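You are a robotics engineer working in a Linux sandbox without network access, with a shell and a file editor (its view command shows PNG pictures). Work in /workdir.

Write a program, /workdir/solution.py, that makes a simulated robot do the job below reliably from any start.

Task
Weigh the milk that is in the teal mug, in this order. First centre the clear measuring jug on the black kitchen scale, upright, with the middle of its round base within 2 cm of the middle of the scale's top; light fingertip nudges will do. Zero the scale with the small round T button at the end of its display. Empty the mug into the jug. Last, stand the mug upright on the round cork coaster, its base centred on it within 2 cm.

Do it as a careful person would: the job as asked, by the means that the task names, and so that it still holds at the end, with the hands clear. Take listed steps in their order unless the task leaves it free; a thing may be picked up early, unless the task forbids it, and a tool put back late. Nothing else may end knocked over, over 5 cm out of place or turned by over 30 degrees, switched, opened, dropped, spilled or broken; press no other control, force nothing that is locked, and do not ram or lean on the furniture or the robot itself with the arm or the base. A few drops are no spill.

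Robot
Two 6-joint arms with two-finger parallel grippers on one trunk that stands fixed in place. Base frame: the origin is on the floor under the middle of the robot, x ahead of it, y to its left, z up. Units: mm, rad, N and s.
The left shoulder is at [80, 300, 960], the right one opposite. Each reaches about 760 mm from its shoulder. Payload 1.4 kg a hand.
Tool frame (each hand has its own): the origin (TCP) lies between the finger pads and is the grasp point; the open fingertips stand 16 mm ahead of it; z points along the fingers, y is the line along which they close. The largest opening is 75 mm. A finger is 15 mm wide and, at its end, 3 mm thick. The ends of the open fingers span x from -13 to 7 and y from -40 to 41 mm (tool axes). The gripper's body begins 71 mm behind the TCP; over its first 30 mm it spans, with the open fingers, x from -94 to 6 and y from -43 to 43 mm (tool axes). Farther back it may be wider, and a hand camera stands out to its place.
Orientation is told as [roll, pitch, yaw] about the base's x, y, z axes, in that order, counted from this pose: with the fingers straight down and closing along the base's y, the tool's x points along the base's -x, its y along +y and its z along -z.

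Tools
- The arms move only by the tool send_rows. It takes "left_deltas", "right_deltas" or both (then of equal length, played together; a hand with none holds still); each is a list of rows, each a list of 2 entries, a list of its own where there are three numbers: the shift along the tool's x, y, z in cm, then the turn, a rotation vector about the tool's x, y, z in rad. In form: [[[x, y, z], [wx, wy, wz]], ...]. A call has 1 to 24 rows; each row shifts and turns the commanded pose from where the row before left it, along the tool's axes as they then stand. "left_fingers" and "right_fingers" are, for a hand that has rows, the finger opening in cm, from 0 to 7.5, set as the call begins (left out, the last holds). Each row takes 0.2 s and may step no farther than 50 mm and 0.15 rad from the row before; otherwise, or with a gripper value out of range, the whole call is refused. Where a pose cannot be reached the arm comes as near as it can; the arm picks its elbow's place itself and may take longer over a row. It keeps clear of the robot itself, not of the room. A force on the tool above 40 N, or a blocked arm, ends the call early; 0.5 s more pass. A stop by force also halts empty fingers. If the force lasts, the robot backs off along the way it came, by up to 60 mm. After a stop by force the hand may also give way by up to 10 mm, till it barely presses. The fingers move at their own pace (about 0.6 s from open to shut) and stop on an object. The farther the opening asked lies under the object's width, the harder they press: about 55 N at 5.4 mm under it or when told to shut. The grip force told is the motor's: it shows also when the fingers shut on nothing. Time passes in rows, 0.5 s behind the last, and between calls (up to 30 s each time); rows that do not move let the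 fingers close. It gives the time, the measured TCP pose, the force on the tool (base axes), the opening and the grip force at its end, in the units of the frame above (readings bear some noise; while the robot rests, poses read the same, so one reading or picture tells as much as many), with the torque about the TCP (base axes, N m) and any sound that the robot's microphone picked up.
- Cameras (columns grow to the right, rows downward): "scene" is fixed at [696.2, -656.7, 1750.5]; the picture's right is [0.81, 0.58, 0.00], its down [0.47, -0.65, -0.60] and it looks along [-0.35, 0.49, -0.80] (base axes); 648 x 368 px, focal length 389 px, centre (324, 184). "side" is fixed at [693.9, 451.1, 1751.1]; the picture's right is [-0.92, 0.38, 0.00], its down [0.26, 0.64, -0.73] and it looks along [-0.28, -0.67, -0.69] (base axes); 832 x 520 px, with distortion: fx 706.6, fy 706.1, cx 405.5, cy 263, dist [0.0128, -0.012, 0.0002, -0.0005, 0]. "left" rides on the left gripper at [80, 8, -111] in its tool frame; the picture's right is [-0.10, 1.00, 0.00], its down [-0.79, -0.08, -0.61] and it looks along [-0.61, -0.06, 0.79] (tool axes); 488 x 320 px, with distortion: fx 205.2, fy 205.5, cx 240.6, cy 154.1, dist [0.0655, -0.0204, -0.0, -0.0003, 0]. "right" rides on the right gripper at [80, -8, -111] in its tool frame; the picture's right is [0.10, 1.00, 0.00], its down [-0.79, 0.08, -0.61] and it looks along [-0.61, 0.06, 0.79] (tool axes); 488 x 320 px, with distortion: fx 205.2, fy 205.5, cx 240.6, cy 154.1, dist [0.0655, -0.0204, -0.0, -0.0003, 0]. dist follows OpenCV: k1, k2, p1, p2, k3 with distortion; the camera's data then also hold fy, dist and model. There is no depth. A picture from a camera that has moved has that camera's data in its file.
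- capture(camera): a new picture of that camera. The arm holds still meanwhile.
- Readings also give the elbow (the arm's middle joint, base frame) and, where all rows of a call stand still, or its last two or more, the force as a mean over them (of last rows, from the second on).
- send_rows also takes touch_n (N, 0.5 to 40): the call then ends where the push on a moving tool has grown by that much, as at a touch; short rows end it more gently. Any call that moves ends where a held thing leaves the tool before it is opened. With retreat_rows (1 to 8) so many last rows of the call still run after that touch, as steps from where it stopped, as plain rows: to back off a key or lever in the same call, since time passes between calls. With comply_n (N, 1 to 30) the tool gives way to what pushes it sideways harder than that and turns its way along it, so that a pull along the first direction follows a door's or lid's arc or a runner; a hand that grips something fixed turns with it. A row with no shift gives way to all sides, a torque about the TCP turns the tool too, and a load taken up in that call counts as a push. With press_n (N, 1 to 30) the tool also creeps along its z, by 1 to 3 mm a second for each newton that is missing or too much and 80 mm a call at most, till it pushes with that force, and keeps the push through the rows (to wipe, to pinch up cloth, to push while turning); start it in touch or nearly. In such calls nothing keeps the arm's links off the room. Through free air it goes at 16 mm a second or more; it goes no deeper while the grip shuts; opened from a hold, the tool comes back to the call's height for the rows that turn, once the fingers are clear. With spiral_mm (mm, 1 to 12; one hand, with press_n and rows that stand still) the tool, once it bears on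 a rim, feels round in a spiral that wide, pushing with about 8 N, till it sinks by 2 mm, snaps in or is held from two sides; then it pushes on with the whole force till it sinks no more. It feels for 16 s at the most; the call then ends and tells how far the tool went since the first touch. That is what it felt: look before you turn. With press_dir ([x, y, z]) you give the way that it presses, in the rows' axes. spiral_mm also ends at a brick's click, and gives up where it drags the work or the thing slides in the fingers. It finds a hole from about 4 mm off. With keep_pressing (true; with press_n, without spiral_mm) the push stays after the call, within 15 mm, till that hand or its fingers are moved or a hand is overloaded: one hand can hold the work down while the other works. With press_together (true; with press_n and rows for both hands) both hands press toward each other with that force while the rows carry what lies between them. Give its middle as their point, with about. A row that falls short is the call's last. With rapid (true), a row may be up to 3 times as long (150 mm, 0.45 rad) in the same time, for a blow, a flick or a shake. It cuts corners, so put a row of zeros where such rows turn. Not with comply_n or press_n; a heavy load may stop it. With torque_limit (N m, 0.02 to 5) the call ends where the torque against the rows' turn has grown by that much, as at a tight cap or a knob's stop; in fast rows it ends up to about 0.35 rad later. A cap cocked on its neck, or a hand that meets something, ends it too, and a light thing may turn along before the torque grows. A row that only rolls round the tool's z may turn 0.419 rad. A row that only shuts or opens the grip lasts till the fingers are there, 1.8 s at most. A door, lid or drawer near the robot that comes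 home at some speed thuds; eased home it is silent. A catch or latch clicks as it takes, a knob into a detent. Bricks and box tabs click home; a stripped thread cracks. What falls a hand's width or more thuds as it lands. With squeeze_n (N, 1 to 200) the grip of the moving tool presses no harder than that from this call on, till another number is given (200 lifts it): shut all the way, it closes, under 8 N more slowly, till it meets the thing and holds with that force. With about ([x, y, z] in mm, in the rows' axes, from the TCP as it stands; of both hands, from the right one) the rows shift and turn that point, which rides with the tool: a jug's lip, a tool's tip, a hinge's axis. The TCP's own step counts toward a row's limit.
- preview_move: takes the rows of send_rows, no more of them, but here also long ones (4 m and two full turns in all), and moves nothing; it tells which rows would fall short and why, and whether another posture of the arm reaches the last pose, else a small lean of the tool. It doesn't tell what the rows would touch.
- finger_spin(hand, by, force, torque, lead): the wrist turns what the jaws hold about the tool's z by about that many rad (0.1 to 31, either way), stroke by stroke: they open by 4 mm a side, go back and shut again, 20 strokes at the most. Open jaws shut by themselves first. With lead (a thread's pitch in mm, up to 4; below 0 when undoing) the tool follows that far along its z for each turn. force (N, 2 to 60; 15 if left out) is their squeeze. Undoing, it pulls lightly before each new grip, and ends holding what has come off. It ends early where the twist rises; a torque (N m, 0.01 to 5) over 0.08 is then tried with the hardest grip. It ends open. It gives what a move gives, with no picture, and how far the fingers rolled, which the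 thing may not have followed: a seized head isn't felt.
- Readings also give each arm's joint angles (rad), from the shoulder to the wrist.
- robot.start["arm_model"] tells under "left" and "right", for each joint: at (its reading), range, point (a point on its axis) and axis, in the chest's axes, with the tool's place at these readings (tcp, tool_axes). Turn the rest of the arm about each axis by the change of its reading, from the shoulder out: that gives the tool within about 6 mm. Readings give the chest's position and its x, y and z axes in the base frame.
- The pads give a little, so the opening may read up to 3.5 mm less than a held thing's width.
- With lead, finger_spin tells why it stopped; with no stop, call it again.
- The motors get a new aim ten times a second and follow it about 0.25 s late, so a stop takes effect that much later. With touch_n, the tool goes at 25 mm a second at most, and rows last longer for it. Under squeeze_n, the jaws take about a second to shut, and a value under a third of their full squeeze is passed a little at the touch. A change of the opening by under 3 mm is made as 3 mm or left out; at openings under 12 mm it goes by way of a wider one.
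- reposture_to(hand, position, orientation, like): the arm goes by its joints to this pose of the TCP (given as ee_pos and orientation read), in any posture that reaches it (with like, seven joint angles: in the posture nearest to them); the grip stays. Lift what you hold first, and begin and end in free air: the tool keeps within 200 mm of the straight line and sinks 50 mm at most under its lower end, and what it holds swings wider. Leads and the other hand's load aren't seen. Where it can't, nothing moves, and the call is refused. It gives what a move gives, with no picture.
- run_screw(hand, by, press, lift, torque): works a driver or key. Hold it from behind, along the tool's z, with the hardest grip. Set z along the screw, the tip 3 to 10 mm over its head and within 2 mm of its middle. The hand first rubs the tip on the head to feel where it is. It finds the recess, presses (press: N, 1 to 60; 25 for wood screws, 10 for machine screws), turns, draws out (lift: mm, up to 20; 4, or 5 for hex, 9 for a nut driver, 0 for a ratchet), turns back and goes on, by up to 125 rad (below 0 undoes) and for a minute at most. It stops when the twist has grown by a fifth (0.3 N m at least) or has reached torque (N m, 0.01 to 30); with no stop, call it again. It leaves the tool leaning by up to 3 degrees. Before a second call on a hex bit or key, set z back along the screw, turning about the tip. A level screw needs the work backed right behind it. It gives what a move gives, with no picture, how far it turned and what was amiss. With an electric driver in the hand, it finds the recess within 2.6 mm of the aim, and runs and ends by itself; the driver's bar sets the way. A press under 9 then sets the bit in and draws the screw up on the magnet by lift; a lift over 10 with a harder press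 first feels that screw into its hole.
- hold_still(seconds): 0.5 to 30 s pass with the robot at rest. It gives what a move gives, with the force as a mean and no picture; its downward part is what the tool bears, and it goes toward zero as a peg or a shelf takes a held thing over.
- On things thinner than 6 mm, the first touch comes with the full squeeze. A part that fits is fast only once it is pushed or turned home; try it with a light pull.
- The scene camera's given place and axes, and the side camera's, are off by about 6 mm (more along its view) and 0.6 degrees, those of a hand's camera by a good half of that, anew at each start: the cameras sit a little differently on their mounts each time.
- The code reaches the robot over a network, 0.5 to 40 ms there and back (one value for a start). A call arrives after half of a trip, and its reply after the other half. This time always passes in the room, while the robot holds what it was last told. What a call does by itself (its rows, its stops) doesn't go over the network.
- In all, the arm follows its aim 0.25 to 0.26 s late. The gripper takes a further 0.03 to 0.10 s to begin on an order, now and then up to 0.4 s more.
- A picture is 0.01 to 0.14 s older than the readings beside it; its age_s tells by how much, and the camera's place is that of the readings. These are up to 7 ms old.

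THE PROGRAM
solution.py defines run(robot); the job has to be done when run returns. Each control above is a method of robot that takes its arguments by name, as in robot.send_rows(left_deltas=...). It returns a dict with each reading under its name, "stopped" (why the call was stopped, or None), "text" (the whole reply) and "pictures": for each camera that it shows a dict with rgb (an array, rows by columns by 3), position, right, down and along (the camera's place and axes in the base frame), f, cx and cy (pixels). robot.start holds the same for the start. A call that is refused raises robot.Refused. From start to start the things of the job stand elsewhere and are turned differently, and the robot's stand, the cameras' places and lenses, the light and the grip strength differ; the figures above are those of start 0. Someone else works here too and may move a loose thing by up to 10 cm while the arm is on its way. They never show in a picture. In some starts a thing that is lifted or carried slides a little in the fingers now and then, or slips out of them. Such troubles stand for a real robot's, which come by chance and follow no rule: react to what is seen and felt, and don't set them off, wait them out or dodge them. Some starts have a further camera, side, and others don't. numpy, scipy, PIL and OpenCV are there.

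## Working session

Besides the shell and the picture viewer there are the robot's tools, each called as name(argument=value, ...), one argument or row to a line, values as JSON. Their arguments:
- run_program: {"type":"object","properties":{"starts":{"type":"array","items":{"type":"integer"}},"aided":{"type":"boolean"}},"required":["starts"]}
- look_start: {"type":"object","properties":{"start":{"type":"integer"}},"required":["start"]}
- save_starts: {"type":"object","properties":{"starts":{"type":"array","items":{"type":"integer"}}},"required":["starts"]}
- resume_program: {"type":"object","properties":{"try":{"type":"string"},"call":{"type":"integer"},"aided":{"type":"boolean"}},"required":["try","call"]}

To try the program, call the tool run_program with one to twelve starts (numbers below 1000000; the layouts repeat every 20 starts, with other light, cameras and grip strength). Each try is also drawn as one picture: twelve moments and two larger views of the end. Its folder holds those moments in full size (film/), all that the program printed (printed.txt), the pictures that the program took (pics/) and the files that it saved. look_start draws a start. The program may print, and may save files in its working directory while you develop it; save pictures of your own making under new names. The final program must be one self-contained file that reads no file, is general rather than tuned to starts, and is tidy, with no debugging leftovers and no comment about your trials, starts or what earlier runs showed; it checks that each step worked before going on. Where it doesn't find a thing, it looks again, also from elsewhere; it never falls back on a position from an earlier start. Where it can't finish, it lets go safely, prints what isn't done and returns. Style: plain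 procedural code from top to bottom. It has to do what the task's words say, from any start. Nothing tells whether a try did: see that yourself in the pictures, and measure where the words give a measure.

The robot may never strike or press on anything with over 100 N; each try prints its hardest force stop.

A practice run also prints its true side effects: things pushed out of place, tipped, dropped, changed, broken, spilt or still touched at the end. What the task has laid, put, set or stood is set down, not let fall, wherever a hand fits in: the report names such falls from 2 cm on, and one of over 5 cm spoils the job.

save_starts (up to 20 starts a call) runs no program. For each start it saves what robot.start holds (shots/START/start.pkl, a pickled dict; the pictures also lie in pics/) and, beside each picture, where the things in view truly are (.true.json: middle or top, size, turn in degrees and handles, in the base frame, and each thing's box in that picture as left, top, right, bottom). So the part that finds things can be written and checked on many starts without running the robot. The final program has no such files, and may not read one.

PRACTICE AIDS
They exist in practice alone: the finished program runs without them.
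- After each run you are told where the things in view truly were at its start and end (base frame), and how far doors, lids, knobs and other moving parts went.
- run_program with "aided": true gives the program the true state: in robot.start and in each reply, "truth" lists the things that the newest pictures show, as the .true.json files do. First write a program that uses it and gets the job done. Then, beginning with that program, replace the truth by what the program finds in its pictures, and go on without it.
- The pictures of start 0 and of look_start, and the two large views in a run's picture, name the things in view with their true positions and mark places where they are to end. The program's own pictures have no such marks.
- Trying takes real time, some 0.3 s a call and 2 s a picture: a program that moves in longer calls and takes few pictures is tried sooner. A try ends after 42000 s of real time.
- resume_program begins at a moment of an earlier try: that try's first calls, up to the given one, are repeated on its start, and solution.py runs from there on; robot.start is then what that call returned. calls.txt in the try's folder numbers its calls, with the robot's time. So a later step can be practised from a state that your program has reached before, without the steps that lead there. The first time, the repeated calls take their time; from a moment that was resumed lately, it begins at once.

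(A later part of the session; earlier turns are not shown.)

```bash
cd /workdir/dev && ls && wc -l parts/* && cat build.py ed.py lg.sh && cat parts/a_geo.py parts/b_cam.py
```

```text
__pycache__
build.py
devlog.py
ds.py
ed.py
kin.py
lg.sh
lib.py
m1.py
m2.py
parts
per.py
show.py
t1.py
t10.py
t11.py
t12.py
t13.py
t14.py
t15.py
t16.py
t17.py
t18.py
t19.py
t2.py
t20.py
t21.py
t22.py
t23.py
t24.py
t25.py
t26.py
t27.py
t28.py
t29.py
t3.py
t30.py
t31.py
t32.py
t33.py
t34.py
t35.py
t36.py
t37.py
t38.py
t39.py
t4.py
t40.py
t41.py
t42.py
t43.py
t5.py
t6.py
t7.py
t8.py
t9.py
vis.py
   87 parts/a_geo.py
  140 parts/b_cam.py
  116 parts/c_find.py
   50 parts/c_jug.py
   81 parts/c_mug.py
  198 parts/d_move.py
  178 parts/e_look.py
  321 parts/f_steps.py
 1171 total
import sys,glob,re
final=len(sys.argv)>1 and sys.argv[1]=='final'
main=sys.argv[1] if len(sys.argv)>1 and not final else None
s=''.join(open(f).read() for f in sorted(glob.glob('/workdir/dev/parts/[a-z]_*.py')))
if final: s=''.join(l for l in s.splitlines(True) if '#DEV' not in l)
else:
    s+='\n\n'+open('/workdir/dev/devlog.py').read()
    if main: s+='\n\n'+open(main).read()
open('/workdir/solution.py','w').write(s)
compile(s,'solution','exec'); print(len(s.splitlines()),'lines')
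def sub(f,a,b):
    s=open(f).read(); assert a in s,(f,a); open(f,'w').write(s.replace(a,b,1))
def cut(f,a,b,new):
    s=open(f).read(); i=s.index(a); j=s.index(b,i) if b else len(s); open(f,'w').write(s[:i]+new+s[j:])
A,B,C,J,M,D,E,F=['/workdir/dev/parts/'+n for n in('a_geo.py','b_cam.py','c_find.py','c_jug.py','c_mug.py','d_move.py','e_look.py','f_steps.py')]
#!/bin/bash
# brief log of a run
grep -v "shot\|miss\|travel 0 0\|^ *[0-9]* *[0-9.]* [lr] " /workdir/runs/$1/log.txt | sed 's/array//g; s/  */ /g' | cut -c1-140
import cv2
import numpy as np
from scipy.spatial.transform import Rotation

# Sizes in mm. Each thing's own frame has its origin on the surface that it stands on.
COUNTER = 920.0
SCALE_HALF, SCALE_TOP, SCALE_CORNER, SCALE_SLAB = (110.0, 85.0), 18.0, 17.0, 5.0
DISPLAY, DISPLAY_HALF = (-88.0, 0.0), (12.5, 30.5)
BUTTON, BUTTON_R = np.array([-86.0, -55.0, 21.0]), 8.5
JUG_BASE_R, JUG_RIM_R, JUG_H, JUG_BAR = 49.0, 60.0, 145.0, 95.0
JUG_HANDLE = np.array([[61, 133], [78, 133], [91, 127], [95.5, 113], [95, 50], [93.5, 32]], float)
MUG_R, MUG_H = 39.0, 95.0
MUG_HANDLE = np.array([[41, 80], [55, 80], [65, 76], [70.5, 65], [70.5, 43], [67, 32], [59, 26], [41, 20.5]], float)
COASTER_R, COASTER_H = 48.0, 7.0
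TIP = np.array([4.0, 0.0, 16.0])  # the fingertips in the tool frame
FINGER = [[-59, 4, -39], [-11.6, -1, 1.2], [3.4, 0, 15], [5.4, 2.7, 14.3], [7.4, 6.4, -15.8], [7.4, 14, -34], [7.4, 22, -54]]
WRIST = 200.0  # from the wrist to the TCP
FINGERS_DOWN = np.diag([-1.0, 1.0, -1.0])
HANDS = {"left": 1, "right": -1}
GRASP_PITCH = 30
# Pouring: the mug's tilt, and how far its lip is then before the jug's middle and above its rim.
POUR = [(30, 30, 100), (45, 10, 72), (60, 0, 54), (75, -5, 36), (90, -5, 24), (112, -5, 22)]
UP = np.array([0.0, 0.0, 1.0])

# Weights of red, green and blue that tell one surface from another.
LIGHT, WARM, WOOD, TEAL, HAZE = np.array([[1, 1, 1], [4.5, 0, -1.5], [6, 0, -6.6], [-3, 3, 0], [-0.75, 0, 3]]) / 3

state = {}


class Failed(Exception):
    """A step that cannot be done."""


class Stopped(Failed):
    """A move that the robot ended early."""


# ---------------------------------------------------------------- geometry

def rotation(vector):
    return Rotation.from_rotvec(np.asarray(vector, float)).as_matrix()


def rotation_vector(matrix):
    return Rotation.from_matrix(matrix).as_rotvec()


def about_z(degrees):
    return rotation(UP * np.radians(degrees))


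def level(degrees):
    """The level unit vector(s) at this azimuth."""
    a = np.radians(degrees)
    return np.stack([np.cos(a), np.sin(a), 0 * a], -1)


def azimuth(vector):
    return np.degrees(np.arctan2(vector[..., 1], vector[..., 0]))


def wrap(degrees):
    return (degrees + 180) % 360 - 180


def aim(az, pitch, roll=0):
    """Tool axes for fingers that point along az, pitch degrees below level."""
    return about_z(az) @ rotation([0, np.radians(pitch - 90), 0]) @ FINGERS_DOWN @ about_z(roll)


def segments(corners, step, closed=False):
    """Cuts a polyline into short pieces, as an array of pairs of ends."""
    corners = np.asarray(corners, float)
    if closed:
        corners = np.vstack([corners, corners[:1]])
    pieces = []
    for a, b in zip(corners, corners[1:]):
        points = np.linspace(a, b, max(1, round(np.linalg.norm(b - a) / step)) + 1)
        pieces.append(np.stack([points[:-1], points[1:]], 1))
    return np.vstack(pieces)


def arc(centre, radius, count, first=0, last=360):
    points = np.asarray(centre, float) + radius * level(np.linspace(first, last, count + 1))
    return np.stack([points[:-1], points[1:]], 1)


# ---------------------------------------------------------------- pictures

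def project(view, points):
    local = (points - view["position"]) @ view["axes"].T
    depth = np.maximum(local[..., 2], 1.0)
    x, y = local[..., 0] / depth, local[..., 1] / depth
    k1, k2, p1, p2, k3 = view["dist"]
    r = np.minimum(x * x + y * y, 3.0)
    gain = 1 + r * (k1 + r * (k2 + r * k3))
    u = x * gain + 2 * p1 * x * y + p2 * (r + 2 * x * x)
    v = y * gain + 2 * p2 * x * y + p1 * (r + 2 * y * y)
    return np.stack([u, v], -1) * view["focal"] + view["centre"]


def sample(image, pixels):
    """The image's values at these pixels; zero outside it."""
    flat = np.clip(pixels, -9, 9999).astype(np.float32).reshape(-1, 2)
    rows = np.pad(flat, ((0, -len(flat) % 1024), (0, 0))).reshape(-1, 1024, 2)
    values = cv2.remap(image, rows, None, cv2.INTER_LINEAR).reshape((-1,) + image.shape[2:])
    return values[:len(flat)].reshape(pixels.shape[:-1] + image.shape[2:])


def make_view(picture):
    """A picture with its lens model and the colour measures that the finders use."""
    rgb = cv2.GaussianBlur(np.asarray(picture["rgb"], np.float32), (0, 0), 0.7)
    rgb *= 130 / np.percentile(rgb, 65)
    red, green, blue = rgb.transpose(2, 0, 1)
    wood = (red - blue) / (red + blue + 20)
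    return {
        "position": np.array(picture["position"], float),
        "axes": np.array([picture["right"], picture["down"], picture["along"]], float),
        "focal": np.array([picture["f"], picture.get("fy", picture["f"])], float),
        "centre": np.array([picture["cx"], picture["cy"]], float),
        "dist": np.array(picture.get("dist", np.zeros(5)), float),
        "colour": rgb,
        "light": rgb.mean(2),
        "wood": wood,
        "woodiness": np.percentile(wood, 80),
        "teal": np.clip((np.minimum(green, 1.5 * blue) - red) / (green + red + 16) / 0.08 - 0.6, 0, 1),
        "free": np.ones(red.shape, np.float32),
    }


def colour_step(view, spots, reach):
    """The change of colour across these pixels, and whether the hand leaves both sides in sight."""
    clear = np.minimum(sample(view["free"], spots + reach), sample(view["free"], spots - reach)) > 0.9
    return sample(view["colour"], spots + reach) - sample(view["colour"], spots - reach), clear


def step_size(step, tint):
    """How much of a colour step goes the way of the tint; with no tint, any change counts."""
    return np.sqrt((step ** 2).mean(-1)) if tint is None else np.maximum((step * tint).sum(-1), 0)


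def piece_frames(view, pieces):
    """Each piece's middle in the picture, its extent, and the unit normal toward its right side."""
    ends = project(view, pieces)
    along = ends[..., 1, :] - ends[..., 0, :]
    return ends.mean(-2), along, along[..., ::-1] * [-1, 1] / (np.linalg.norm(along, axis=-1, keepdims=True) + 1e-6)


def edge_votes(view, pieces, tint, contrast, half=1.5):
    """From 0 to 1, how well each piece lies on an edge with more of the tint on its right."""
    middle, _, normal = piece_frames(view, pieces)
    step, clear = colour_step(view, middle, half * normal)
    size = step_size(step, tint)
    return clear * size / (size + contrast)


def lattice(*ranges):
    return np.stack(np.meshgrid(*ranges, indexing="ij"), -1).reshape(-1, len(ranges))


def fit_edges(view, outline, guess, prior, spread, tint, contrast, reaches):
    """Refines the parameters of outline(parameters) until it lies on the picture's edges.

    Returns them, and for each piece whether it found an edge.
    """
    x, spread = np.array(guess, float), np.array(spread, float)
    tint = None if tint is None else np.reshape(tint, (-1, 1, 3))
    for reach in reaches:
        offsets = np.arange(-2 * reach, 2 * reach + 0.1, 0.5)
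        middle, along, normal = piece_frames(view, outline(x))
        spots = middle[:, None] + offsets[:, None] * normal[:, None]
        step, clear = colour_step(view, spots + np.multiply.outer([-0.33, 0, 0.33], along[:, None]), normal[:, None])
        size = step_size(step.mean(0), tint) * clear[1]
        peaks = (size >= np.roll(size, 1, 1)) & (size >= np.roll(size, -1, 1))
        strength = peaks * size ** 2 / (size ** 2 + contrast ** 2)
        nudged = [project(view, outline(x + 0.01 * d)).mean(1) for d in np.diag(spread)]
        slope = np.stack([((m - middle) * normal).sum(1) / 0.01 for m in nudged], 1)
        move = np.zeros(len(x))
        for width in np.geomspace(reach, max(0.8, reach / 4), 8):
            weight = strength * np.exp(-0.5 * ((offsets - (slope @ move)[:, None]) / width) ** 2)
            total = weight.sum(1)
            trust = total / (total + 0.25) / max(1.0, width)
            target = weight @ offsets / (total + 1e-9)
            move = np.linalg.solve((slope.T * trust) @ slope + np.eye(len(x)),
                                   slope.T @ (trust * target) + (prior - x) / spread)
        x = x + move * spread
    return x, total > 0.3


def finger_outline(gap):
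    """Both fingers' silhouettes in the tool frame, as the hand's camera sees them."""
    pieces = []
    for side in (1, -1):
        edge = np.array(FINGER) + [0, gap / 2, 0]
        pieces.append(segments((edge * [1, side, 1])[::side], 3.5))
    return np.vstack(pieces)


def gripper_mask(view, gap):
    """Zero for the pixels that the hand itself covers; the view is in the tool frame."""
    free = np.ones_like(view["free"])
    solids = [[[x, y, z] for x in (-94, 12) for y in (-62, 62) for z in (-100, -69)]]
    for side in (1, -1):
        finger = np.array(FINGER[2:] + [[-94, 0, -71], [7, 23, -68], [7, 0, -68]]) + [0, gap / 2, 0]
        solids.append(finger * [1, side, 1])
    for solid in solids:
        edges = np.vstack([np.linspace(a, b, 6) for a in np.array(solid, float) for b in np.array(solid, float)])
        hull = cv2.convexHull(np.clip(project(view, edges), -2000, 2000).astype(np.int32))
        cv2.fillConvexPoly(free, hull, 0)
    return cv2.erode(free, np.ones((5, 5)))


def reframe(view, origin, axes):
    """The same view, told in the frame that has this origin and these axes."""
    return dict(view, position=(view["position"] - origin) @ axes, axes=view["axes"] @ axes)


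def mount_error(view, gap):
    """Where the camera truly sits, from where it sees the fingers; the view is in the tool frame."""
    fingers = finger_outline(gap)
    shifts = lattice(*[np.arange(-10, 10.1, 1.25)] * 3)
    votes = edge_votes(view, fingers - shifts[:, None, None], -WARM, 40, 2).mean(1)
    guess = shifts[np.argmax(votes - 0.0003 * (shifts ** 2).sum(1))]
    shift, found = fit_edges(view, lambda x: fingers - x, guess, np.zeros(3), [4, 4, 4], -WARM, 25, (3, 2))
    return shift, found.mean()
```

```bash
cd /workdir/dev && cat parts/c_find.py parts/c_jug.py parts/c_mug.py
```

```text
# ---------------------------------------------------------------- finding things
# A pose is [x, y, yaw, height error, tilt about x, tilt about y]. The last three stand for the
# error in the camera's own pose, which turns about view["pivot"].

def placed(view, pose, points):
    """Points of a thing with this pose, or with each of many poses, where the view's camera data put them."""
    pose = np.asarray(pose, float)
    tilt = rotation(np.radians(pose[..., [4, 5, 5]]) * [1, 1, 0]).swapaxes(-1, -2)
    turn = rotation(np.radians(pose[..., 2:3]) * UP).swapaxes(-1, -2)
    origin = pose[..., None, [0, 1, 3]] + UP * COUNTER - view["pivot"]
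    moved = (np.reshape(points, (-1, 3)) @ turn + origin) @ tilt + view["pivot"]
    return moved.reshape(pose.shape[:-1] + np.shape(points))


def frame_of(view, pose):
    """The origin and axes of a thing with this pose."""
    return placed(view, pose, np.zeros(3)), rotation(np.radians([pose[4], pose[5], 0])) @ about_z(pose[2])


def seen_from(view, pose):
    return reframe(view, *frame_of(view, pose))


def fit_pose(view, pieces, guess, tint, contrast, reaches, turn=0.01):
    """Refines a pose until these pieces of the thing's outline lie on edges."""
    height, tilt = view["slack"]
    return fit_edges(view, lambda pose: placed(view, pose, pieces), guess, np.r_[guess[:3], 0, 0, 0],
                     [40, 40, turn, height, tilt, tilt], tint, contrast, reaches)


def climb(view, score, guess, shift, turn, start=1.0):
    """The pose near this guess that scores best, by drawing ever closer samples round the best ones."""
    spread = np.array([shift, shift, turn, view["slack"][0], view["slack"][1], view["slack"][1]])
    draw, centre, scatter = np.random.default_rng(0), np.zeros(6), np.diag([1, 1, 1, start, start ** 2, start ** 2])
    for _ in range(10):
        tries = draw.multivariate_normal(centre, scatter, 400)
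        merit = score(guess + tries * spread) - 0.005 * ((tries + guess / spread)[:, 3:] ** 2).sum(1)
        best = tries[np.argsort(-merit)[:40]]
        centre, scatter = best.mean(0), 1.4 * np.cov(best.T)
    return guess + centre * spread, merit.max()


def search_area(near, reach, step):
    """Grid lines over the counter: round a place, or over all that the arms can reach."""
    if near is None:
        return np.arange(320.0, 830, step), np.arange(-680.0, 420, step)
    return [c + np.arange(-reach, reach + 1.0, step) for c in near[:2]]


def peaks_of(places, votes, count, apart):
    """The best places that lie well apart from one another."""
    votes, best = votes.copy(), []
    for _ in range(count):
        best.append(places[np.argmax(votes)])
        votes[np.linalg.norm((places - best[-1])[:, :3], axis=1) < apart] = -9
    return best


def box_outline(centre, half, corner, step):
    """A rounded rectangle on the scale's top, anticlockwise."""
    middles = np.array([(1, 1), (-1, 1), (-1, -1), (1, -1)]) * (np.array(half) - corner) + centre
    corners = [np.r_[middle, SCALE_TOP] + corner * level(90 * i + a) for i, middle in enumerate(middles)
               for a in ((0, 30, 60, 90) if corner else (0,))]
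    return segments(corners, step, closed=True)


def scale_outline(camera):
    """The edges of the scale and of its display as seen from this point, and the tint outside each."""
    plate, display = box_outline((0, 0), SCALE_HALF, SCALE_CORNER, 9), box_outline(DISPLAY, DISPLAY_HALF, 0, 4.5)
    outward = np.cross(plate[:, 1] - plate[:, 0], UP)
    plate[((camera - plate[:, 0]) * outward).sum(1) > 0, :, 2] -= SCALE_SLAB
    return np.vstack([plate, display]), np.array([WOOD] * len(plate) + [-LIGHT] * len(display))


def scale_votes(view, poses, detail=2):
    """For a scale with each of these poses: dark and grey within it, wood round it, a bright display, sharp edges."""
    def mean_on(image, centre, half, corner, margins, step):
        points = np.vstack([box_outline(centre, np.add(half, m), corner, step).mean(1) for m in margins])
        return sample(image * view["free"], project(view, placed(view, poses, points))).mean(1)

    def edges_on(pieces, tint, half):
        return edge_votes(view, placed(view, poses, pieces), tint, 30, half).mean(1)

    bright = np.clip(np.log((view["light"] + 20) / 125), -0.6, 0.6)
    wood = np.clip(view["wood"] / view["woodiness"] / 0.25 - 2, -1, 1) / 2
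    counter = wood + 0.4 * np.minimum(bright, 0)
    votes = (mean_on(counter, (0, 0), SCALE_HALF, SCALE_CORNER, (7, 16), 40)
             - mean_on(counter, (0, 0), SCALE_HALF, SCALE_CORNER, (-5, -14, -45), 40))
    if detail:
        votes += 0.7 * (mean_on(bright - np.maximum(wood, 0), DISPLAY, DISPLAY_HALF, 0, (-2, -5), 12)
                        - mean_on(bright, DISPLAY, DISPLAY_HALF, 0, (3, 7), 12))
        votes += edges_on(box_outline((0, 0), SCALE_HALF, SCALE_CORNER, 25), None, 2.5)
    if detail > 1:
        display = np.vstack([segments(side, np.linalg.norm(side[1] - side[0]) / 4) for side in box_outline(DISPLAY, DISPLAY_HALF, 0, 99)])
        votes = 0.4 * votes + 0.8 * edges_on(display, -LIGHT, 1.5) \
            + 0.4 * edges_on(arc(BUTTON - UP, BUTTON_R, 8), None, 1.5)
    return votes


def find_scale(view, near=None):
    """The scale's pose, a grey plate on wood with a bright display at one end, and how well it fits."""
    tilts = np.unique(np.round(view["slack"][1] * np.array([-1.0, 0, 1])))
    poses = lattice(*search_area(near, 120, 15), np.arange(-90.0, 90, 15), [0.0], [0.0], tilts)
    rough = [climb(view, lambda tries: scale_votes(view, tries, 1), guess + [0, 0, flip, 0, 0, 0], 12, 8)
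             for guess in peaks_of(poses, scale_votes(view, poses, 0), 4, 40) for flip in (0, 180)]
    best = [pose for pose, _ in sorted(rough, key=lambda c: -c[1])[:2]]
    best += [climb(view, lambda tries: scale_votes(view, tries), pose, 7, 2, 0.4)[0] for pose in best]
    return max((fit_scale(view, pose) for pose in best), key=lambda fit: fit[1])


def fit_scale(view, guess):
    pieces, tints = scale_outline(seen_from(view, guess)["position"])
    pose, found = fit_pose(view, pieces, guess, tints, 12, (3, 2), 10)
    support = (found[tints[:, 0] > 0].mean() + found[tints[:, 0] < 0].mean()) / 2
    return pose, (support + scale_votes(view, pose[None])[0] / 1.6) / 2


def band_edges(pieces, camera, half_width):
    """Both edges of a strip along these pieces, as the camera sees it, with the strip on their left."""
    side = np.cross(pieces.mean(-2) - camera, pieces[..., 1, :] - pieces[..., 0, :])
    side /= np.linalg.norm(side, axis=-1, keepdims=True)
    shift = (side * half_width(side)[..., None])[..., None, :]
    return np.concatenate([pieces + shift, (pieces - shift)[..., ::-1, :]], -3)


def jug_outline(camera):
    """The edges of the jug's foot, sides and rim, with the plastic on their left."""
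    facing, distance = azimuth(camera), np.hypot(*camera[:2])
    flare = (JUG_RIM_R - JUG_BASE_R) / JUG_H
    half = np.degrees(np.arccos(np.clip((JUG_BASE_R + flare * camera[2]) / distance, 0, 0.9)))
    left, right = ([JUG_BASE_R * level(a), JUG_RIM_R * level(a) + UP * JUG_H] for a in (facing - half, facing + half))
    foot = arc(UP * 1.5, JUG_BASE_R - 0.5, 30, facing - half, facing + half)
    rim = band_edges(arc(UP * (JUG_H - 1), JUG_RIM_R - 1, 14), camera,
                     lambda side: np.full(len(side), 0.0025 * np.linalg.norm(camera)))
    return np.vstack([foot, segments(left[::-1], 10), segments(right, 10), rim])


def find_jug(view, near=(0, 0), reach=100):
    """The middle of the jug's base, for a view in the scale's frame, and its votes and those of the next best."""
    spots = lattice(*search_area(near, reach, 2.5), [SCALE_TOP])
    spots = spots[(np.abs(spots[:, :2]) < SCALE_HALF).all(1)]
    pieces = jug_outline(view["position"] - spots.mean(0))
    votes = edge_votes(view, spots[:, None, None] + pieces, -HAZE, 10, 1.3).mean(1)
    fits = []
    for spot in peaks_of(spots, votes, 3, 15):
        close = spot + lattice(*[np.arange(-4.0, 4.1, 0.8)] * 2, [0.0])
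        votes = edge_votes(view, close[:, None, None] + jug_outline(view["position"] - spot), -HAZE, 10, 1.3).mean(1)
        fits.append((votes.max(), close[np.argmax(votes)]))
    fits.sort(key=lambda fit: -fit[0])
    return fits[0][1], fits[0][0], fits[1][0]


def jug_handle_votes(view, spot):
    """For each turn of the jug, 0 to 359 degrees, how well its handle fits the view."""
    line = segments(JUG_HANDLE, 5)
    outward = level(np.arange(360.0))[:, None]
    pieces = spot + line[..., :1] * outward[:, None] + line[..., 1:] * UP
    edges = band_edges(pieces, view["position"], lambda side: np.hypot(4.7, 9.5 * (side * np.cross(UP, outward)).sum(-1)))
    apart = np.ones_like(view["free"])
    for a, b in np.clip(project(view, spot + jug_outline(view["position"] - spot)), -2000, 2000).round().astype(int):
        cv2.line(apart, a, b, 0, 2)
    middle, _, normal = piece_frames(view, edges)
    step, clear = colour_step(view, middle, -1.3 * normal)
    haze = step @ HAZE * clear * sample(apart, middle)
    return (haze / (np.abs(haze) + 4)).reshape(360, 2, -1).min(1).mean(1)


def mug_outline(camera):
    """The edges of the mug's teal wall as seen from this point of the mug's frame."""
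    facing, radius = azimuth(camera), MUG_R - 0.8
    half = np.degrees(np.arccos(min(0.9, radius / np.hypot(*camera[:2]))))
    left, right = radius * level(facing - half), radius * level(facing + half)
    steep = np.clip(camera[2] / np.linalg.norm(camera - MUG_R * level(facing)), 0, 1)
    foot = arc(UP * 5 * (1 - np.sqrt(1 - steep ** 2)), radius - 5 * (1 - steep), 14, facing - 0.8 * half, facing + 0.8 * half)
    rim = arc(UP * MUG_H, radius - (1.5 if camera[2] > MUG_H else 1), 14, facing + 0.8 * half, facing - 0.8 * half)
    return np.vstack([segments([left + UP * 90, left + UP * 12], 5), foot,
                      segments([right + UP * 12, right + UP * 90], 5), rim])


def mug_votes(view, spots):
    """For a mug at each of these spots: the share of teal on its wall, and just outside it."""
    toward = view["position"] - spots
    facing = azimuth(toward)[:, None]
    half = np.degrees(np.arccos(np.minimum(0.9, MUG_R / np.hypot(toward[:, :1], toward[:, 1:2]))))
    wall = [[a, MUG_R, z] for a in (-0.7, -0.35, 0, 0.35, 0.7) for z in (10, 35, 60, 88)]
    around = [[a, MUG_R + 6, z] for a in (-1, 1) for z in (12, 40, 60, 85)]
    around += [[a, r, z] for a in (-0.6, -0.2, 0.2, 0.6) for r, z in ((MUG_R, -7), (MUG_R - 8, MUG_H + 6))]
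    teal = (view["teal"] - 0.4) * view["free"]
    shares = []
    for part in (np.array(wall), np.array(around)):
        points = spots[:, None] + part[:, 1:2] * level(facing + half * part[:, 0]) + part[:, 2:] * UP
        shares.append(sample(teal, project(view, points)).mean(1) + 0.4)
    return shares


def find_mug(view, near=None, reach=150):
    """The mug's pose, without its turn: a teal wall with no teal round it."""
    spots = lattice(*search_area(near, reach, 7), COUNTER + view["slack"][1] * np.arange(-6.0, 7, 2))
    for step in (3, 0):
        inside, outside = mug_votes(view, spots)
        best = spots[np.argmax(inside - outside - 0.001 * np.abs(spots[:, 2] - COUNTER))]
        spots = best + step * lattice(*[np.arange(-4.0, 5)] * 3) * [1, 1, min(1, view["slack"][1])]
    return fit_mug(view, [best[0], best[1], 0, best[2] - COUNTER, 0, 0])


def fit_mug(view, pose):
    for tint, reach in ((-TEAL, 5), (None, 4), (None, 2)):
        pose, found = fit_pose(view, mug_outline(seen_from(view, pose)["position"]), pose, tint, 15, [reach])
    inside, outside = mug_votes(seen_from(view, pose), np.zeros((1, 3)))
    return pose, found.mean(), (inside - outside)[0]


def handle_votes(view):
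    """For each turn of the mug, 0 to 359 degrees, how much teal lies where its handle would stick out."""
    line = segments(MUG_HANDLE, 4).mean(1)
    points = line[:, :1] * level(np.arange(360.0))[:, None] + line[:, 1:] * UP
    wall = np.vstack([arc(UP * z, MUG_R + 4, 24)[:, 0] for z in (0, MUG_H + 2)])
    beside = view["free"].copy()
    cv2.fillConvexPoly(beside, cv2.convexHull(np.clip(project(view, wall), -2000, 2000).astype(np.int32)), 0)
    width = view["focal"][0] * 3 / np.linalg.norm(view["position"])
    teal = cv2.GaussianBlur(view["teal"], (0, 0), max(0.5, width)) - 0.25
    return sample(teal * beside, project(view, points)).mean(1)


def find_coaster(view, near, taken):
    """The coaster's pose: a closed round edge about a plain, warm-coloured disc."""
    spots = lattice(*search_area(near, 150, 3), [0.0] if near is None else [-12.0, 0, 12]) + UP * COUNTER
    for place, reach in taken:
        spots = spots[np.linalg.norm((spots - place)[:, :2], axis=1) > reach]
    middle = project(view, spots[:, None] + arc(UP * COASTER_H, 25, 8)[:, 0])
    spots = spots[(sample(view["wood"] * view["free"], middle) > 0.08).mean(1) > 0.6]
    if not len(spots):
        return np.zeros(6), 0
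    rim = arc(UP * (COASTER_H - 2), COASTER_R, 24)
    votes = edge_votes(view, spots[:, None, None] + rim, None, 12, 1.2).mean(1)
    pieces, fits = arc(UP * COASTER_H, COASTER_R, 48), []
    for _ in range(5):
        best = spots[np.argmax(votes)]
        votes[np.linalg.norm((spots - best)[:, :2], axis=1) < 20] = -1
        pose, _ = fit_pose(view, pieces, [best[0], best[1], 0, best[2] - COUNTER, 0, 0], None, 6, (3, 2))
        own = seen_from(view, pose)
        across = edge_votes(own, pieces, None, 10, 1.2)
        spokes = np.stack([pieces[:, 0] * [0.8, 0.8, 1], pieces[:, 0] * [0.9, 0.9, 1]], 1)
        within = edge_votes(own, np.vstack([spokes, pieces * [0.8, 0.8, 1], pieces * [0.4, 0.4, 1]]), None, 10, 1.2)
        fits.append((pose, across.mean() - within.mean()))
    return max(fits, key=lambda fit: fit[1])
```

```bash
cd /workdir/dev && cat parts/d_move.py parts/e_look.py
```

```text
# ---------------------------------------------------------------- the arms
# A hand's pose is (place, axes): the TCP and the tool's axes as columns, in the base frame.

def act(control, **arguments):
    reply = getattr(state["robot"], control)(**arguments)
    state["reading"].update(reply)
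    dev_reply(control, arguments, reply)  #DEV
    return reply


def tool(hand):
    reading = state["reading"]
    axes = Rotation.from_euler("xyz", reading[hand + "_orientation"]).as_matrix() @ FINGERS_DOWN
    return np.array(reading[hand + "_ee_pos"], float), axes


def gap_of(hand):
    return state["reading"][hand + "_finger_gap"]


def arm_model(start, hand):
    """The six joints that move, with the tool's pose at their readings."""
    model, joints = start["arm_model"][hand], [0, 1, 3, 4, 5, 6]
    chest = np.array(start["chest position"])
    axis = np.array(model["axis"], float)[joints]
    return {"at": np.array(model["at"])[joints], "range": np.array(model["range"])[joints].T,
            "point": np.array(model["point"])[joints] + chest, "axis": axis / np.linalg.norm(axis, axis=1)[:, None],
            "tcp": np.array(model["tcp"]) + chest, "axes": rotation(rotation_vector(np.array(model["tool_axes"]).T))}


def joint_room(hand, poses):
    """The least room (rad) that the joints have to their limits along these poses; below 0 if one is out of reach."""
    model, angles, room = state["arm"][hand], np.array([0, 0.5, 1.4, 0.3, 1.57, 0]), 9.0
    low, high = model["range"]
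    for place, axes in poses:
        for _ in range(40):
            turn, shift, points, directions = np.eye(3), np.zeros(3), [], []
            for point, axis, own in zip(model["point"], model["axis"], rotation(model["axis"] * (angles - model["at"])[:, None])):
                points.append(turn @ point + shift)
                directions.append(turn @ axis)
                turn, shift = turn @ own, points[-1] - turn @ own @ point
            tcp = turn @ model["tcp"] + shift
            error = np.r_[place - tcp, 200 * rotation_vector(axes @ (turn @ model["axes"]).T)]
            if np.linalg.norm(error) < 0.5:
                break
            slope = np.vstack([np.cross(directions, tcp - points).T, 200 * np.transpose(directions)])
            change = np.linalg.solve(slope.T @ slope + 25 * np.eye(6), slope.T @ error)
            angles = np.clip(angles + change * min(1, 0.4 / np.abs(change).max()), low, high)
        else:
            return -1.0
        room = min(room, (angles - low).min(), (high - angles).min(), angles[2] - 0.25)
    return room


def shifted(pose, shift):
    return pose[0] + shift, pose[1]


def between(start, way, step, turn):
    """Poses from the start through the way, at most step mm and turn rad apart."""
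    (place, axes), poses = start, []
    for goal, goal_axes in way:
        twist = rotation_vector(axes.T @ goal_axes)
        count = int(max(np.linalg.norm(goal - place) / step, np.linalg.norm(twist) / turn)) + 1
        poses += [(place + (goal - place) * s, axes @ rotation(twist * s)) for s in np.arange(1, count + 1) / count]
        place, axes = goal, goal_axes
    return poses


def move(hand, way, step=35, turn=0.13, fingers=None):
    """Commands these poses in turn; returns what was heard meanwhile."""
    poses = [state["command"][hand]] + between(state["command"][hand], way, step, turn)
    rows = [[((b - a) @ axes / 10).tolist(), rotation_vector(axes.T @ next_axes).tolist()]
            for (a, axes), (b, next_axes) in zip(poses, poses[1:])]
    options, heard = {} if fingers is None else {hand + "_fingers": fingers / 10}, ""
    for first in range(0, len(rows), 24):
        reply = act("send_rows", **{hand + "_deltas": rows[first:first + 24]}, **options)
        dev_move(hand, way)  #DEV
        heard += str(reply.get("heard", ""))
        state["command"][hand] = poses[min(first + 24, len(rows))]
        if reply["stopped"] or any("out of reach" in key for key in reply):
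            state["command"][hand] = tool(hand)
        if reply["stopped"]:
            raise Stopped(f"the {hand} arm was stopped: {reply['stopped']}")
    return heard


def led(way, sag):
    """The commands that bring a sagging arm to these poses.

    The sag is a shift of the wrist and a turn about it, told from the fingers' azimuth and in mm at the TCP.
    """
    poses = []
    for place, axes in way:
        turned = rotation(about_z(azimuth(axes[:, 2])) @ sag[3:] / WRIST) @ axes
        poses.append((place + sag[:3] + WRIST * (turned - axes)[:, 2], turned))
    return poses


def go(hand, way, within=3.0, **options):
    """Moves along the way, then makes up for what the soft joints leave to go; a load's sag is kept in mind."""
    goal, goal_axes = way[-1]
    loaded = hand == "right" and state["held"]
    sag, limit = (state["sag"], 55) if loaded else (np.zeros(6), 12)
    for _ in range(4):
        move(hand, led(way, sag), **options)
        place, axes = tool(hand)
        skew = WRIST * rotation_vector(goal_axes @ axes.T) @ about_z(azimuth(goal_axes[:, 2]))
        log("      miss", goal - place, skew, "sag", sag) if loaded else 0  #DEV
        if max(np.linalg.norm(goal - place), 0.6 * np.linalg.norm(skew)) < within:
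            break
        miss = np.r_[goal - place - WRIST * (goal_axes - axes)[:, 2], skew]
        sag[:], way = np.clip(sag + miss, -limit, limit), way[-1:]


def grip(hand, opening, squeeze=200):
    """Sets the fingers and waits for them; returns the opening that they came to."""
    act("send_rows", **{hand + "_deltas": [[[0, 0, 0], [0, 0, 0]]] * 2, hand + "_fingers": opening / 10}, squeeze_n=squeeze)
    dev_move(hand, [tool(hand)])  #DEV
    return gap_of(hand)


def fingertip_pose(thing, point, az, pitch, roll=0):
    """The hand's pose with the fingertips at this point, counted from a thing's origin along the level axes."""
    axes = thing["tilt"] @ aim(az, pitch, roll)
    return thing["origin"] + thing["tilt"] @ point - axes @ TIP, axes


def hand_points(gap):
    """Points on the fingers, the gripper's body, the camera and the wrist, in the tool frame."""
    finger = np.vstack([np.linspace(TIP, root, 7) for root in ([7, 0, -70], [7, 23, -70], [-94, 0, -70])]) + [0, gap / 2, 0]
    return np.vstack([finger, finger * [1, -1, 1],
                      lattice(np.linspace(-94, 8, 5), np.linspace(-52, 52, 5), [-101, -71]),
                      lattice([62, 98], [-24, 0, 24], [-129, -93]),
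                      lattice([-85, -44, -5], [-38, 0, 38], [-260, -200, -140])])


def mug_points():
    """Points on the mug and its handle, in its own frame."""
    wall = np.vstack([arc(UP * z, MUG_R, 14)[:, 0] for z in np.linspace(0, MUG_H, 5)])
    return np.vstack([wall, MUG_HANDLE[:, :1] * [1.07, 0, 0] + MUG_HANDLE[:, 1:] * UP])


def clearance(hand, poses, gap, ignore=()):
    """The least distance between the hand, with what it holds, and the counter and the things known to be on it."""
    own = hand_points(gap)
    if hand == "left":
        ignore = [*ignore, "left hand"]
    elif state["held"]:
        own = np.vstack([own, mug_points() @ state["held"][1].T + state["held"][0]])
    points = np.vstack([own @ axes.T + place for place, axes in poses])
    things, distances = state["things"], [] if "counter" in ignore else [points[:, 2] - COUNTER]
    posts = [(things[name]["origin"], radius, height) for name, radius, height in
             (("jug", JUG_RIM_R + 3, JUG_H), ("mug", MUG_R + 3, MUG_H), ("left hand", 95, 400))
             if name in things and name not in ignore]
    posts += [(things[name]["origin"] + reach * level(things[name]["yaw"] + side), 14, height) for name, side, reach, height in
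              (("jug", 0, JUG_BAR - 8, JUG_H - 7), ("jug", 180, JUG_RIM_R - 2, JUG_H), ("mug", 0, 63, MUG_H - 10))
              if name in things and name not in ignore and things[name]["yaw"] is not None]
    beyond = [(np.linalg.norm((points - origin)[:, :2], axis=1) - radius, points[:, 2] - origin[2] - height)
              for origin, radius, height in posts]
    if "scale" in things and "scale" not in ignore:
        local = (points - things["scale"]["origin"]) @ about_z(things["scale"]["yaw"])
        beyond.append(((np.abs(local[:, :2]) - SCALE_HALF).max(1), local[:, 2] - SCALE_TOP))
    distances += [np.where((aside > 0) & (above > 0), np.hypot(aside, above), np.maximum(aside, above)) for aside, above in beyond]
    return np.min(distances)


def possible(hand, poses, gap, margin=12, ignore=()):
    return clearance(hand, poses, gap, ignore) > margin and joint_room(hand, poses) > 0.04


def travel(hand, goal, gap=None, within=8.0, step=35):
    """Takes the hand to a pose through free air: straight if that is clear, else drawn back and over the things."""
    start, width = tool(hand), max(gap or 0, gap_of(hand))
    margin = min(25, clearance(hand, [start, goal], width) - 2)
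    shoulder = state["arm"][hand]["point"][0]
    for back, up in ((0, 0), (0, 40), (60, 20), (60, 70), (130, 40), (130, 110)):
        way = [shifted(pose, up * UP - back * level(azimuth(pose[0] - shoulder))) for pose in (start, goal) if back or up] + [goal]
        if clearance(hand, between(start, way, 15, 0.1), width) > margin and joint_room(hand, between(start, way, 90, 0.5)) > 0:
            log("   travel", back, up)  #DEV
            return go(hand, way, within, step=step, fingers=gap)
    raise Failed(f"there is no free way for the {hand} hand")


def look(camera):
    """A new view from this camera. A hand's camera is placed by where it sees the open fingers."""
    view = make_view(act("capture", camera=camera)["pictures"][camera])
    if camera not in HANDS:
        return dict(view, pivot=view["position"], slack=(1, 0.02))
    place, axes = tool(camera)
    own = reframe(view, place, axes)
    if gap_of(camera) > 70:
        state["mount"][camera] = max(state["mount"][camera], mount_error(own, gap_of(camera)), key=lambda fit: fit[1])
    shift = state["mount"][camera][0]
    free = gripper_mask(dict(own, position=own["position"] + shift), gap_of(camera))
    return dict(view, position=view["position"] + axes @ shift, free=free, pivot=place, slack=(7, 3.5))


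# ---------------------------------------------------------------- looking for things
# A thing has an origin, the tilt that the camera's error gives it, and a yaw: of the mug and the
# jug, the way that the handle points.

def axes_of(thing):
    return thing["tilt"] @ about_z(thing["yaw"])


def recognise(name, view, near=None):
    """The scale, the mug or the coaster in this view, or None."""
    if name == "scale":
        pose, score = find_scale(view, near)
        good, yaw = score > (0.4 if near is None else 0.6), pose[2]
    elif name == "mug":
        pose, score, teal = find_mug(view, near)
        good, yaw = score > 0.35 and teal > 0.3, None
    else:
        taken = [(state["things"][other]["origin"], reach) for other, reach in (("scale", 120), ("mug", 50)) if other in state["things"]]
        pose, score = find_coaster(view, near, taken)
        good, yaw = score > 0.3, 0.0
    origin, axes = frame_of(view, pose)
    dev_seen(name, origin, pose, score)  #DEV
    return {"origin": origin, "tilt": axes @ about_z(-pose[2]), "yaw": yaw, "view": view, "score": score} if good else None


def sightings(name):
    """Places where a thing seems to be: as last known, then in view after view of the counter."""
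    if name in state["things"]:
        yield state["things"][name]
    for bearing in (None, 0, 35, -25, 15):
        cameras = state["fixed"]
        if bearing is not None:
            place = state["arm"]["right"]["point"][0] + 330 * level(bearing) + 170 * UP
            axes = about_z(bearing + 180) @ state["held"][1].T if state["held"] else aim(bearing, 55)
            travel("right", (place, axes), None if state["held"] else 75)
            cameras = cameras + ["right"]
        seen = [recognise(name, look(camera)) for camera in cameras]
        yield from sorted(filter(None, seen), key=lambda thing: -thing["score"])


def inspect(hand, name, viewpoint, gap=75):
    """Sees a thing from close by, with the hand at viewpoint(thing); searches on where it is not there."""
    for thing in sightings(name):
        for _ in range(3):
            state["things"][name] = thing
            goal = viewpoint(thing)
            if goal is None:
                break
            if np.linalg.norm(goal[0] - tool(hand)[0]) > (45 if hand == "left" else 20) or np.trace(goal[1].T @ tool(hand)[1]) < 2.97:
                travel(hand, goal, gap)
            seen = recognise(name, look(hand), thing["origin"])
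            if seen is None:
                break
            if np.linalg.norm((seen["origin"] - thing["origin"])[:2]) < 45:
                state["things"][name] = seen
                return seen
            thing = seen
    raise Failed(f"the {name} is not to be found within reach")


def first_possible(hand, choices, gap, margin=12, ignore=()):
    """The first of these lists of poses that the hand can take, or None."""
    return next((poses for poses in choices if possible(hand, poses, gap, margin, ignore)), None)


def scale_viewpoint(hand, scale):
    """A pose beside the scale's near end from which the hand's camera sees all of it."""
    offset, az, steepest = ((-165, 110, 150), -30, 48) if hand == "left" else ((-165, -85, 115), 22, 60)
    upright = dict(scale, tilt=np.eye(3))
    poses = first_possible(hand, ([fingertip_pose(upright, np.add(offset, [ahead, 0, 0]), az, pitch)]
                                  for ahead in (0, -40, 40, -80) for pitch in range(steepest, 34, -5)), 75)
    return poses and poses[0]


def watch_scale():
    """The left hand's view of the scale, told in the scale's frame."""
    scale = inspect("left", "scale", lambda thing: scale_viewpoint("left", thing))
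    place, axes = tool("left")
    state["things"]["left hand"] = {"origin": (place - 75 * axes[:, 2]) * [1, 1, 0] + COUNTER * UP}
    return reframe(scale["view"], scale["origin"], axes_of(scale))


def fixed_views():
    """New views from those fixed cameras that see the scale, told in the scale's frame."""
    scale, views = state["things"]["scale"], []
    for view in map(look, state["fixed"]):
        guess = np.r_[scale["origin"][:2], scale["yaw"], 0, 0, 0]
        pose, quality = fit_scale(view, climb(view, lambda tries: scale_votes(view, tries), guess, 15, 2)[0])
        log("   fixed", pose, quality)  #DEV
        if quality > 0.45:
            views.append(seen_from(view, pose))
    return views


def watch_jug(near=(0, 0), reach=130):
    """Where the middle of the jug's base is, in the scale's frame."""
    for _ in range(3):
        view = watch_scale()
        spot, votes, rival = find_jug(view, near, reach)
        log("   see jug", spot, votes, rival, "true", dev_jug())  #DEV
        if votes > 0.2:
            scale = state["things"]["scale"]
            jug = state["things"].setdefault("jug", {"yaw": None})
            jug.update(origin=scale["origin"] + axes_of(scale) @ spot, view=view)
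            return spot
        near, reach = (0, 0), 160
        move("left", [shifted(tool("left"), -30 * UP)])
    raise Failed("the jug is not to be seen")


def jug_yaw(spot):
    """The way that the jug's handle points, by the votes of all cameras that see the scale."""
    votes = jug_handle_votes(state["things"]["jug"]["view"], spot)
    for view in fixed_views():
        votes = votes + jug_handle_votes(view, find_jug(view, spot, 8)[0])
    return state["things"]["scale"]["yaw"] + np.argmax(votes)


def mug_yaw(mug, expected):
    """The way that the mug's handle points. Where the mug hides it from the hand, other cameras help."""
    votes = handle_votes(reframe(mug["view"], mug["origin"], mug["tilt"]))
    log("   handle", votes.argmax(), votes.max(), "expected", expected)  #DEV
    for camera in state["fixed"]:
        if votes.max() < 0.15:
            view = look(camera)
            pose, support, teal = find_mug(view, mug["origin"], 35)
            if support > 0.6 and teal > 0.3:
                votes = votes + handle_votes(seen_from(view, pose))
            log("   handle", camera, support, teal, votes.argmax(), votes.max())  #DEV
    if expected is not None:
        votes = votes + 0.05 * np.exp(-(wrap(np.arange(360) - expected) / 20) ** 2)
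    return float(np.argmax(votes))


def mug_offset(view, origin, axes, reach, slack):
    """The shift and turn of a lifted mug from this expected pose, in its own axes, and whether the fit is good."""
    view = reframe(view, origin - axes @ (COUNTER * UP), axes)
    view.update(pivot=(COUNTER + 55) * UP + [55, 0, 0], slack=slack)
    pose, support, teal = find_mug(view, (0, 0), reach)
    log("   mug offset", pose, support, teal)  #DEV
    shift, turn = frame_of(view, pose)
    return shift - COUNTER * UP, turn, support > 0.35 and teal > 0.3


def held_mug():
    """The origin and axes of the mug in the right hand."""
    (place, axes), (origin, own) = tool("right"), state["held"]
    return place + axes @ origin, axes @ own


def check_hold():
    """Sees how the mug sits in the fingers, as it may have slid."""
    if gap_of("right") < 3:
        raise Stopped("the mug has left the fingers")
    shift, turn, good = mug_offset(look("right"), *held_mug(), 14, (6, 4))
    if good:
        origin, axes = state["held"]
        state["held"] = origin + axes @ shift, axes @ turn


def reading_error():
    """How far the held mug lies from where the readings put it, by the cameras that see both it and the scale."""
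    views = [watch_scale()] + fixed_views()
    scale, (origin, axes) = state["things"]["scale"], held_mug()
    origin, axes = (origin - scale["origin"]) @ about_z(scale["yaw"]), about_z(-scale["yaw"]) @ axes
    weights, moment = np.eye(3) / 15 ** 2, np.zeros(3)
    for view in views:
        shift, turn, good = mug_offset(view, origin, axes, 35, (12, 2))
        if good:
            error = axes @ (shift + (turn - np.eye(3)) @ UP * MUG_H / 2)
            ray = origin + axes @ UP * MUG_H / 2 + error - view["position"]
            depth = np.outer(ray, ray) / (ray @ ray)
            weight = (np.eye(3) - depth) / 3 ** 2 + depth / (0.05 * np.linalg.norm(ray)) ** 2
            weights, moment = weights + weight, moment + weight @ error
            log("      error", error)  #DEV
    return about_z(scale["yaw"]) @ np.linalg.solve(weights, moment)
```

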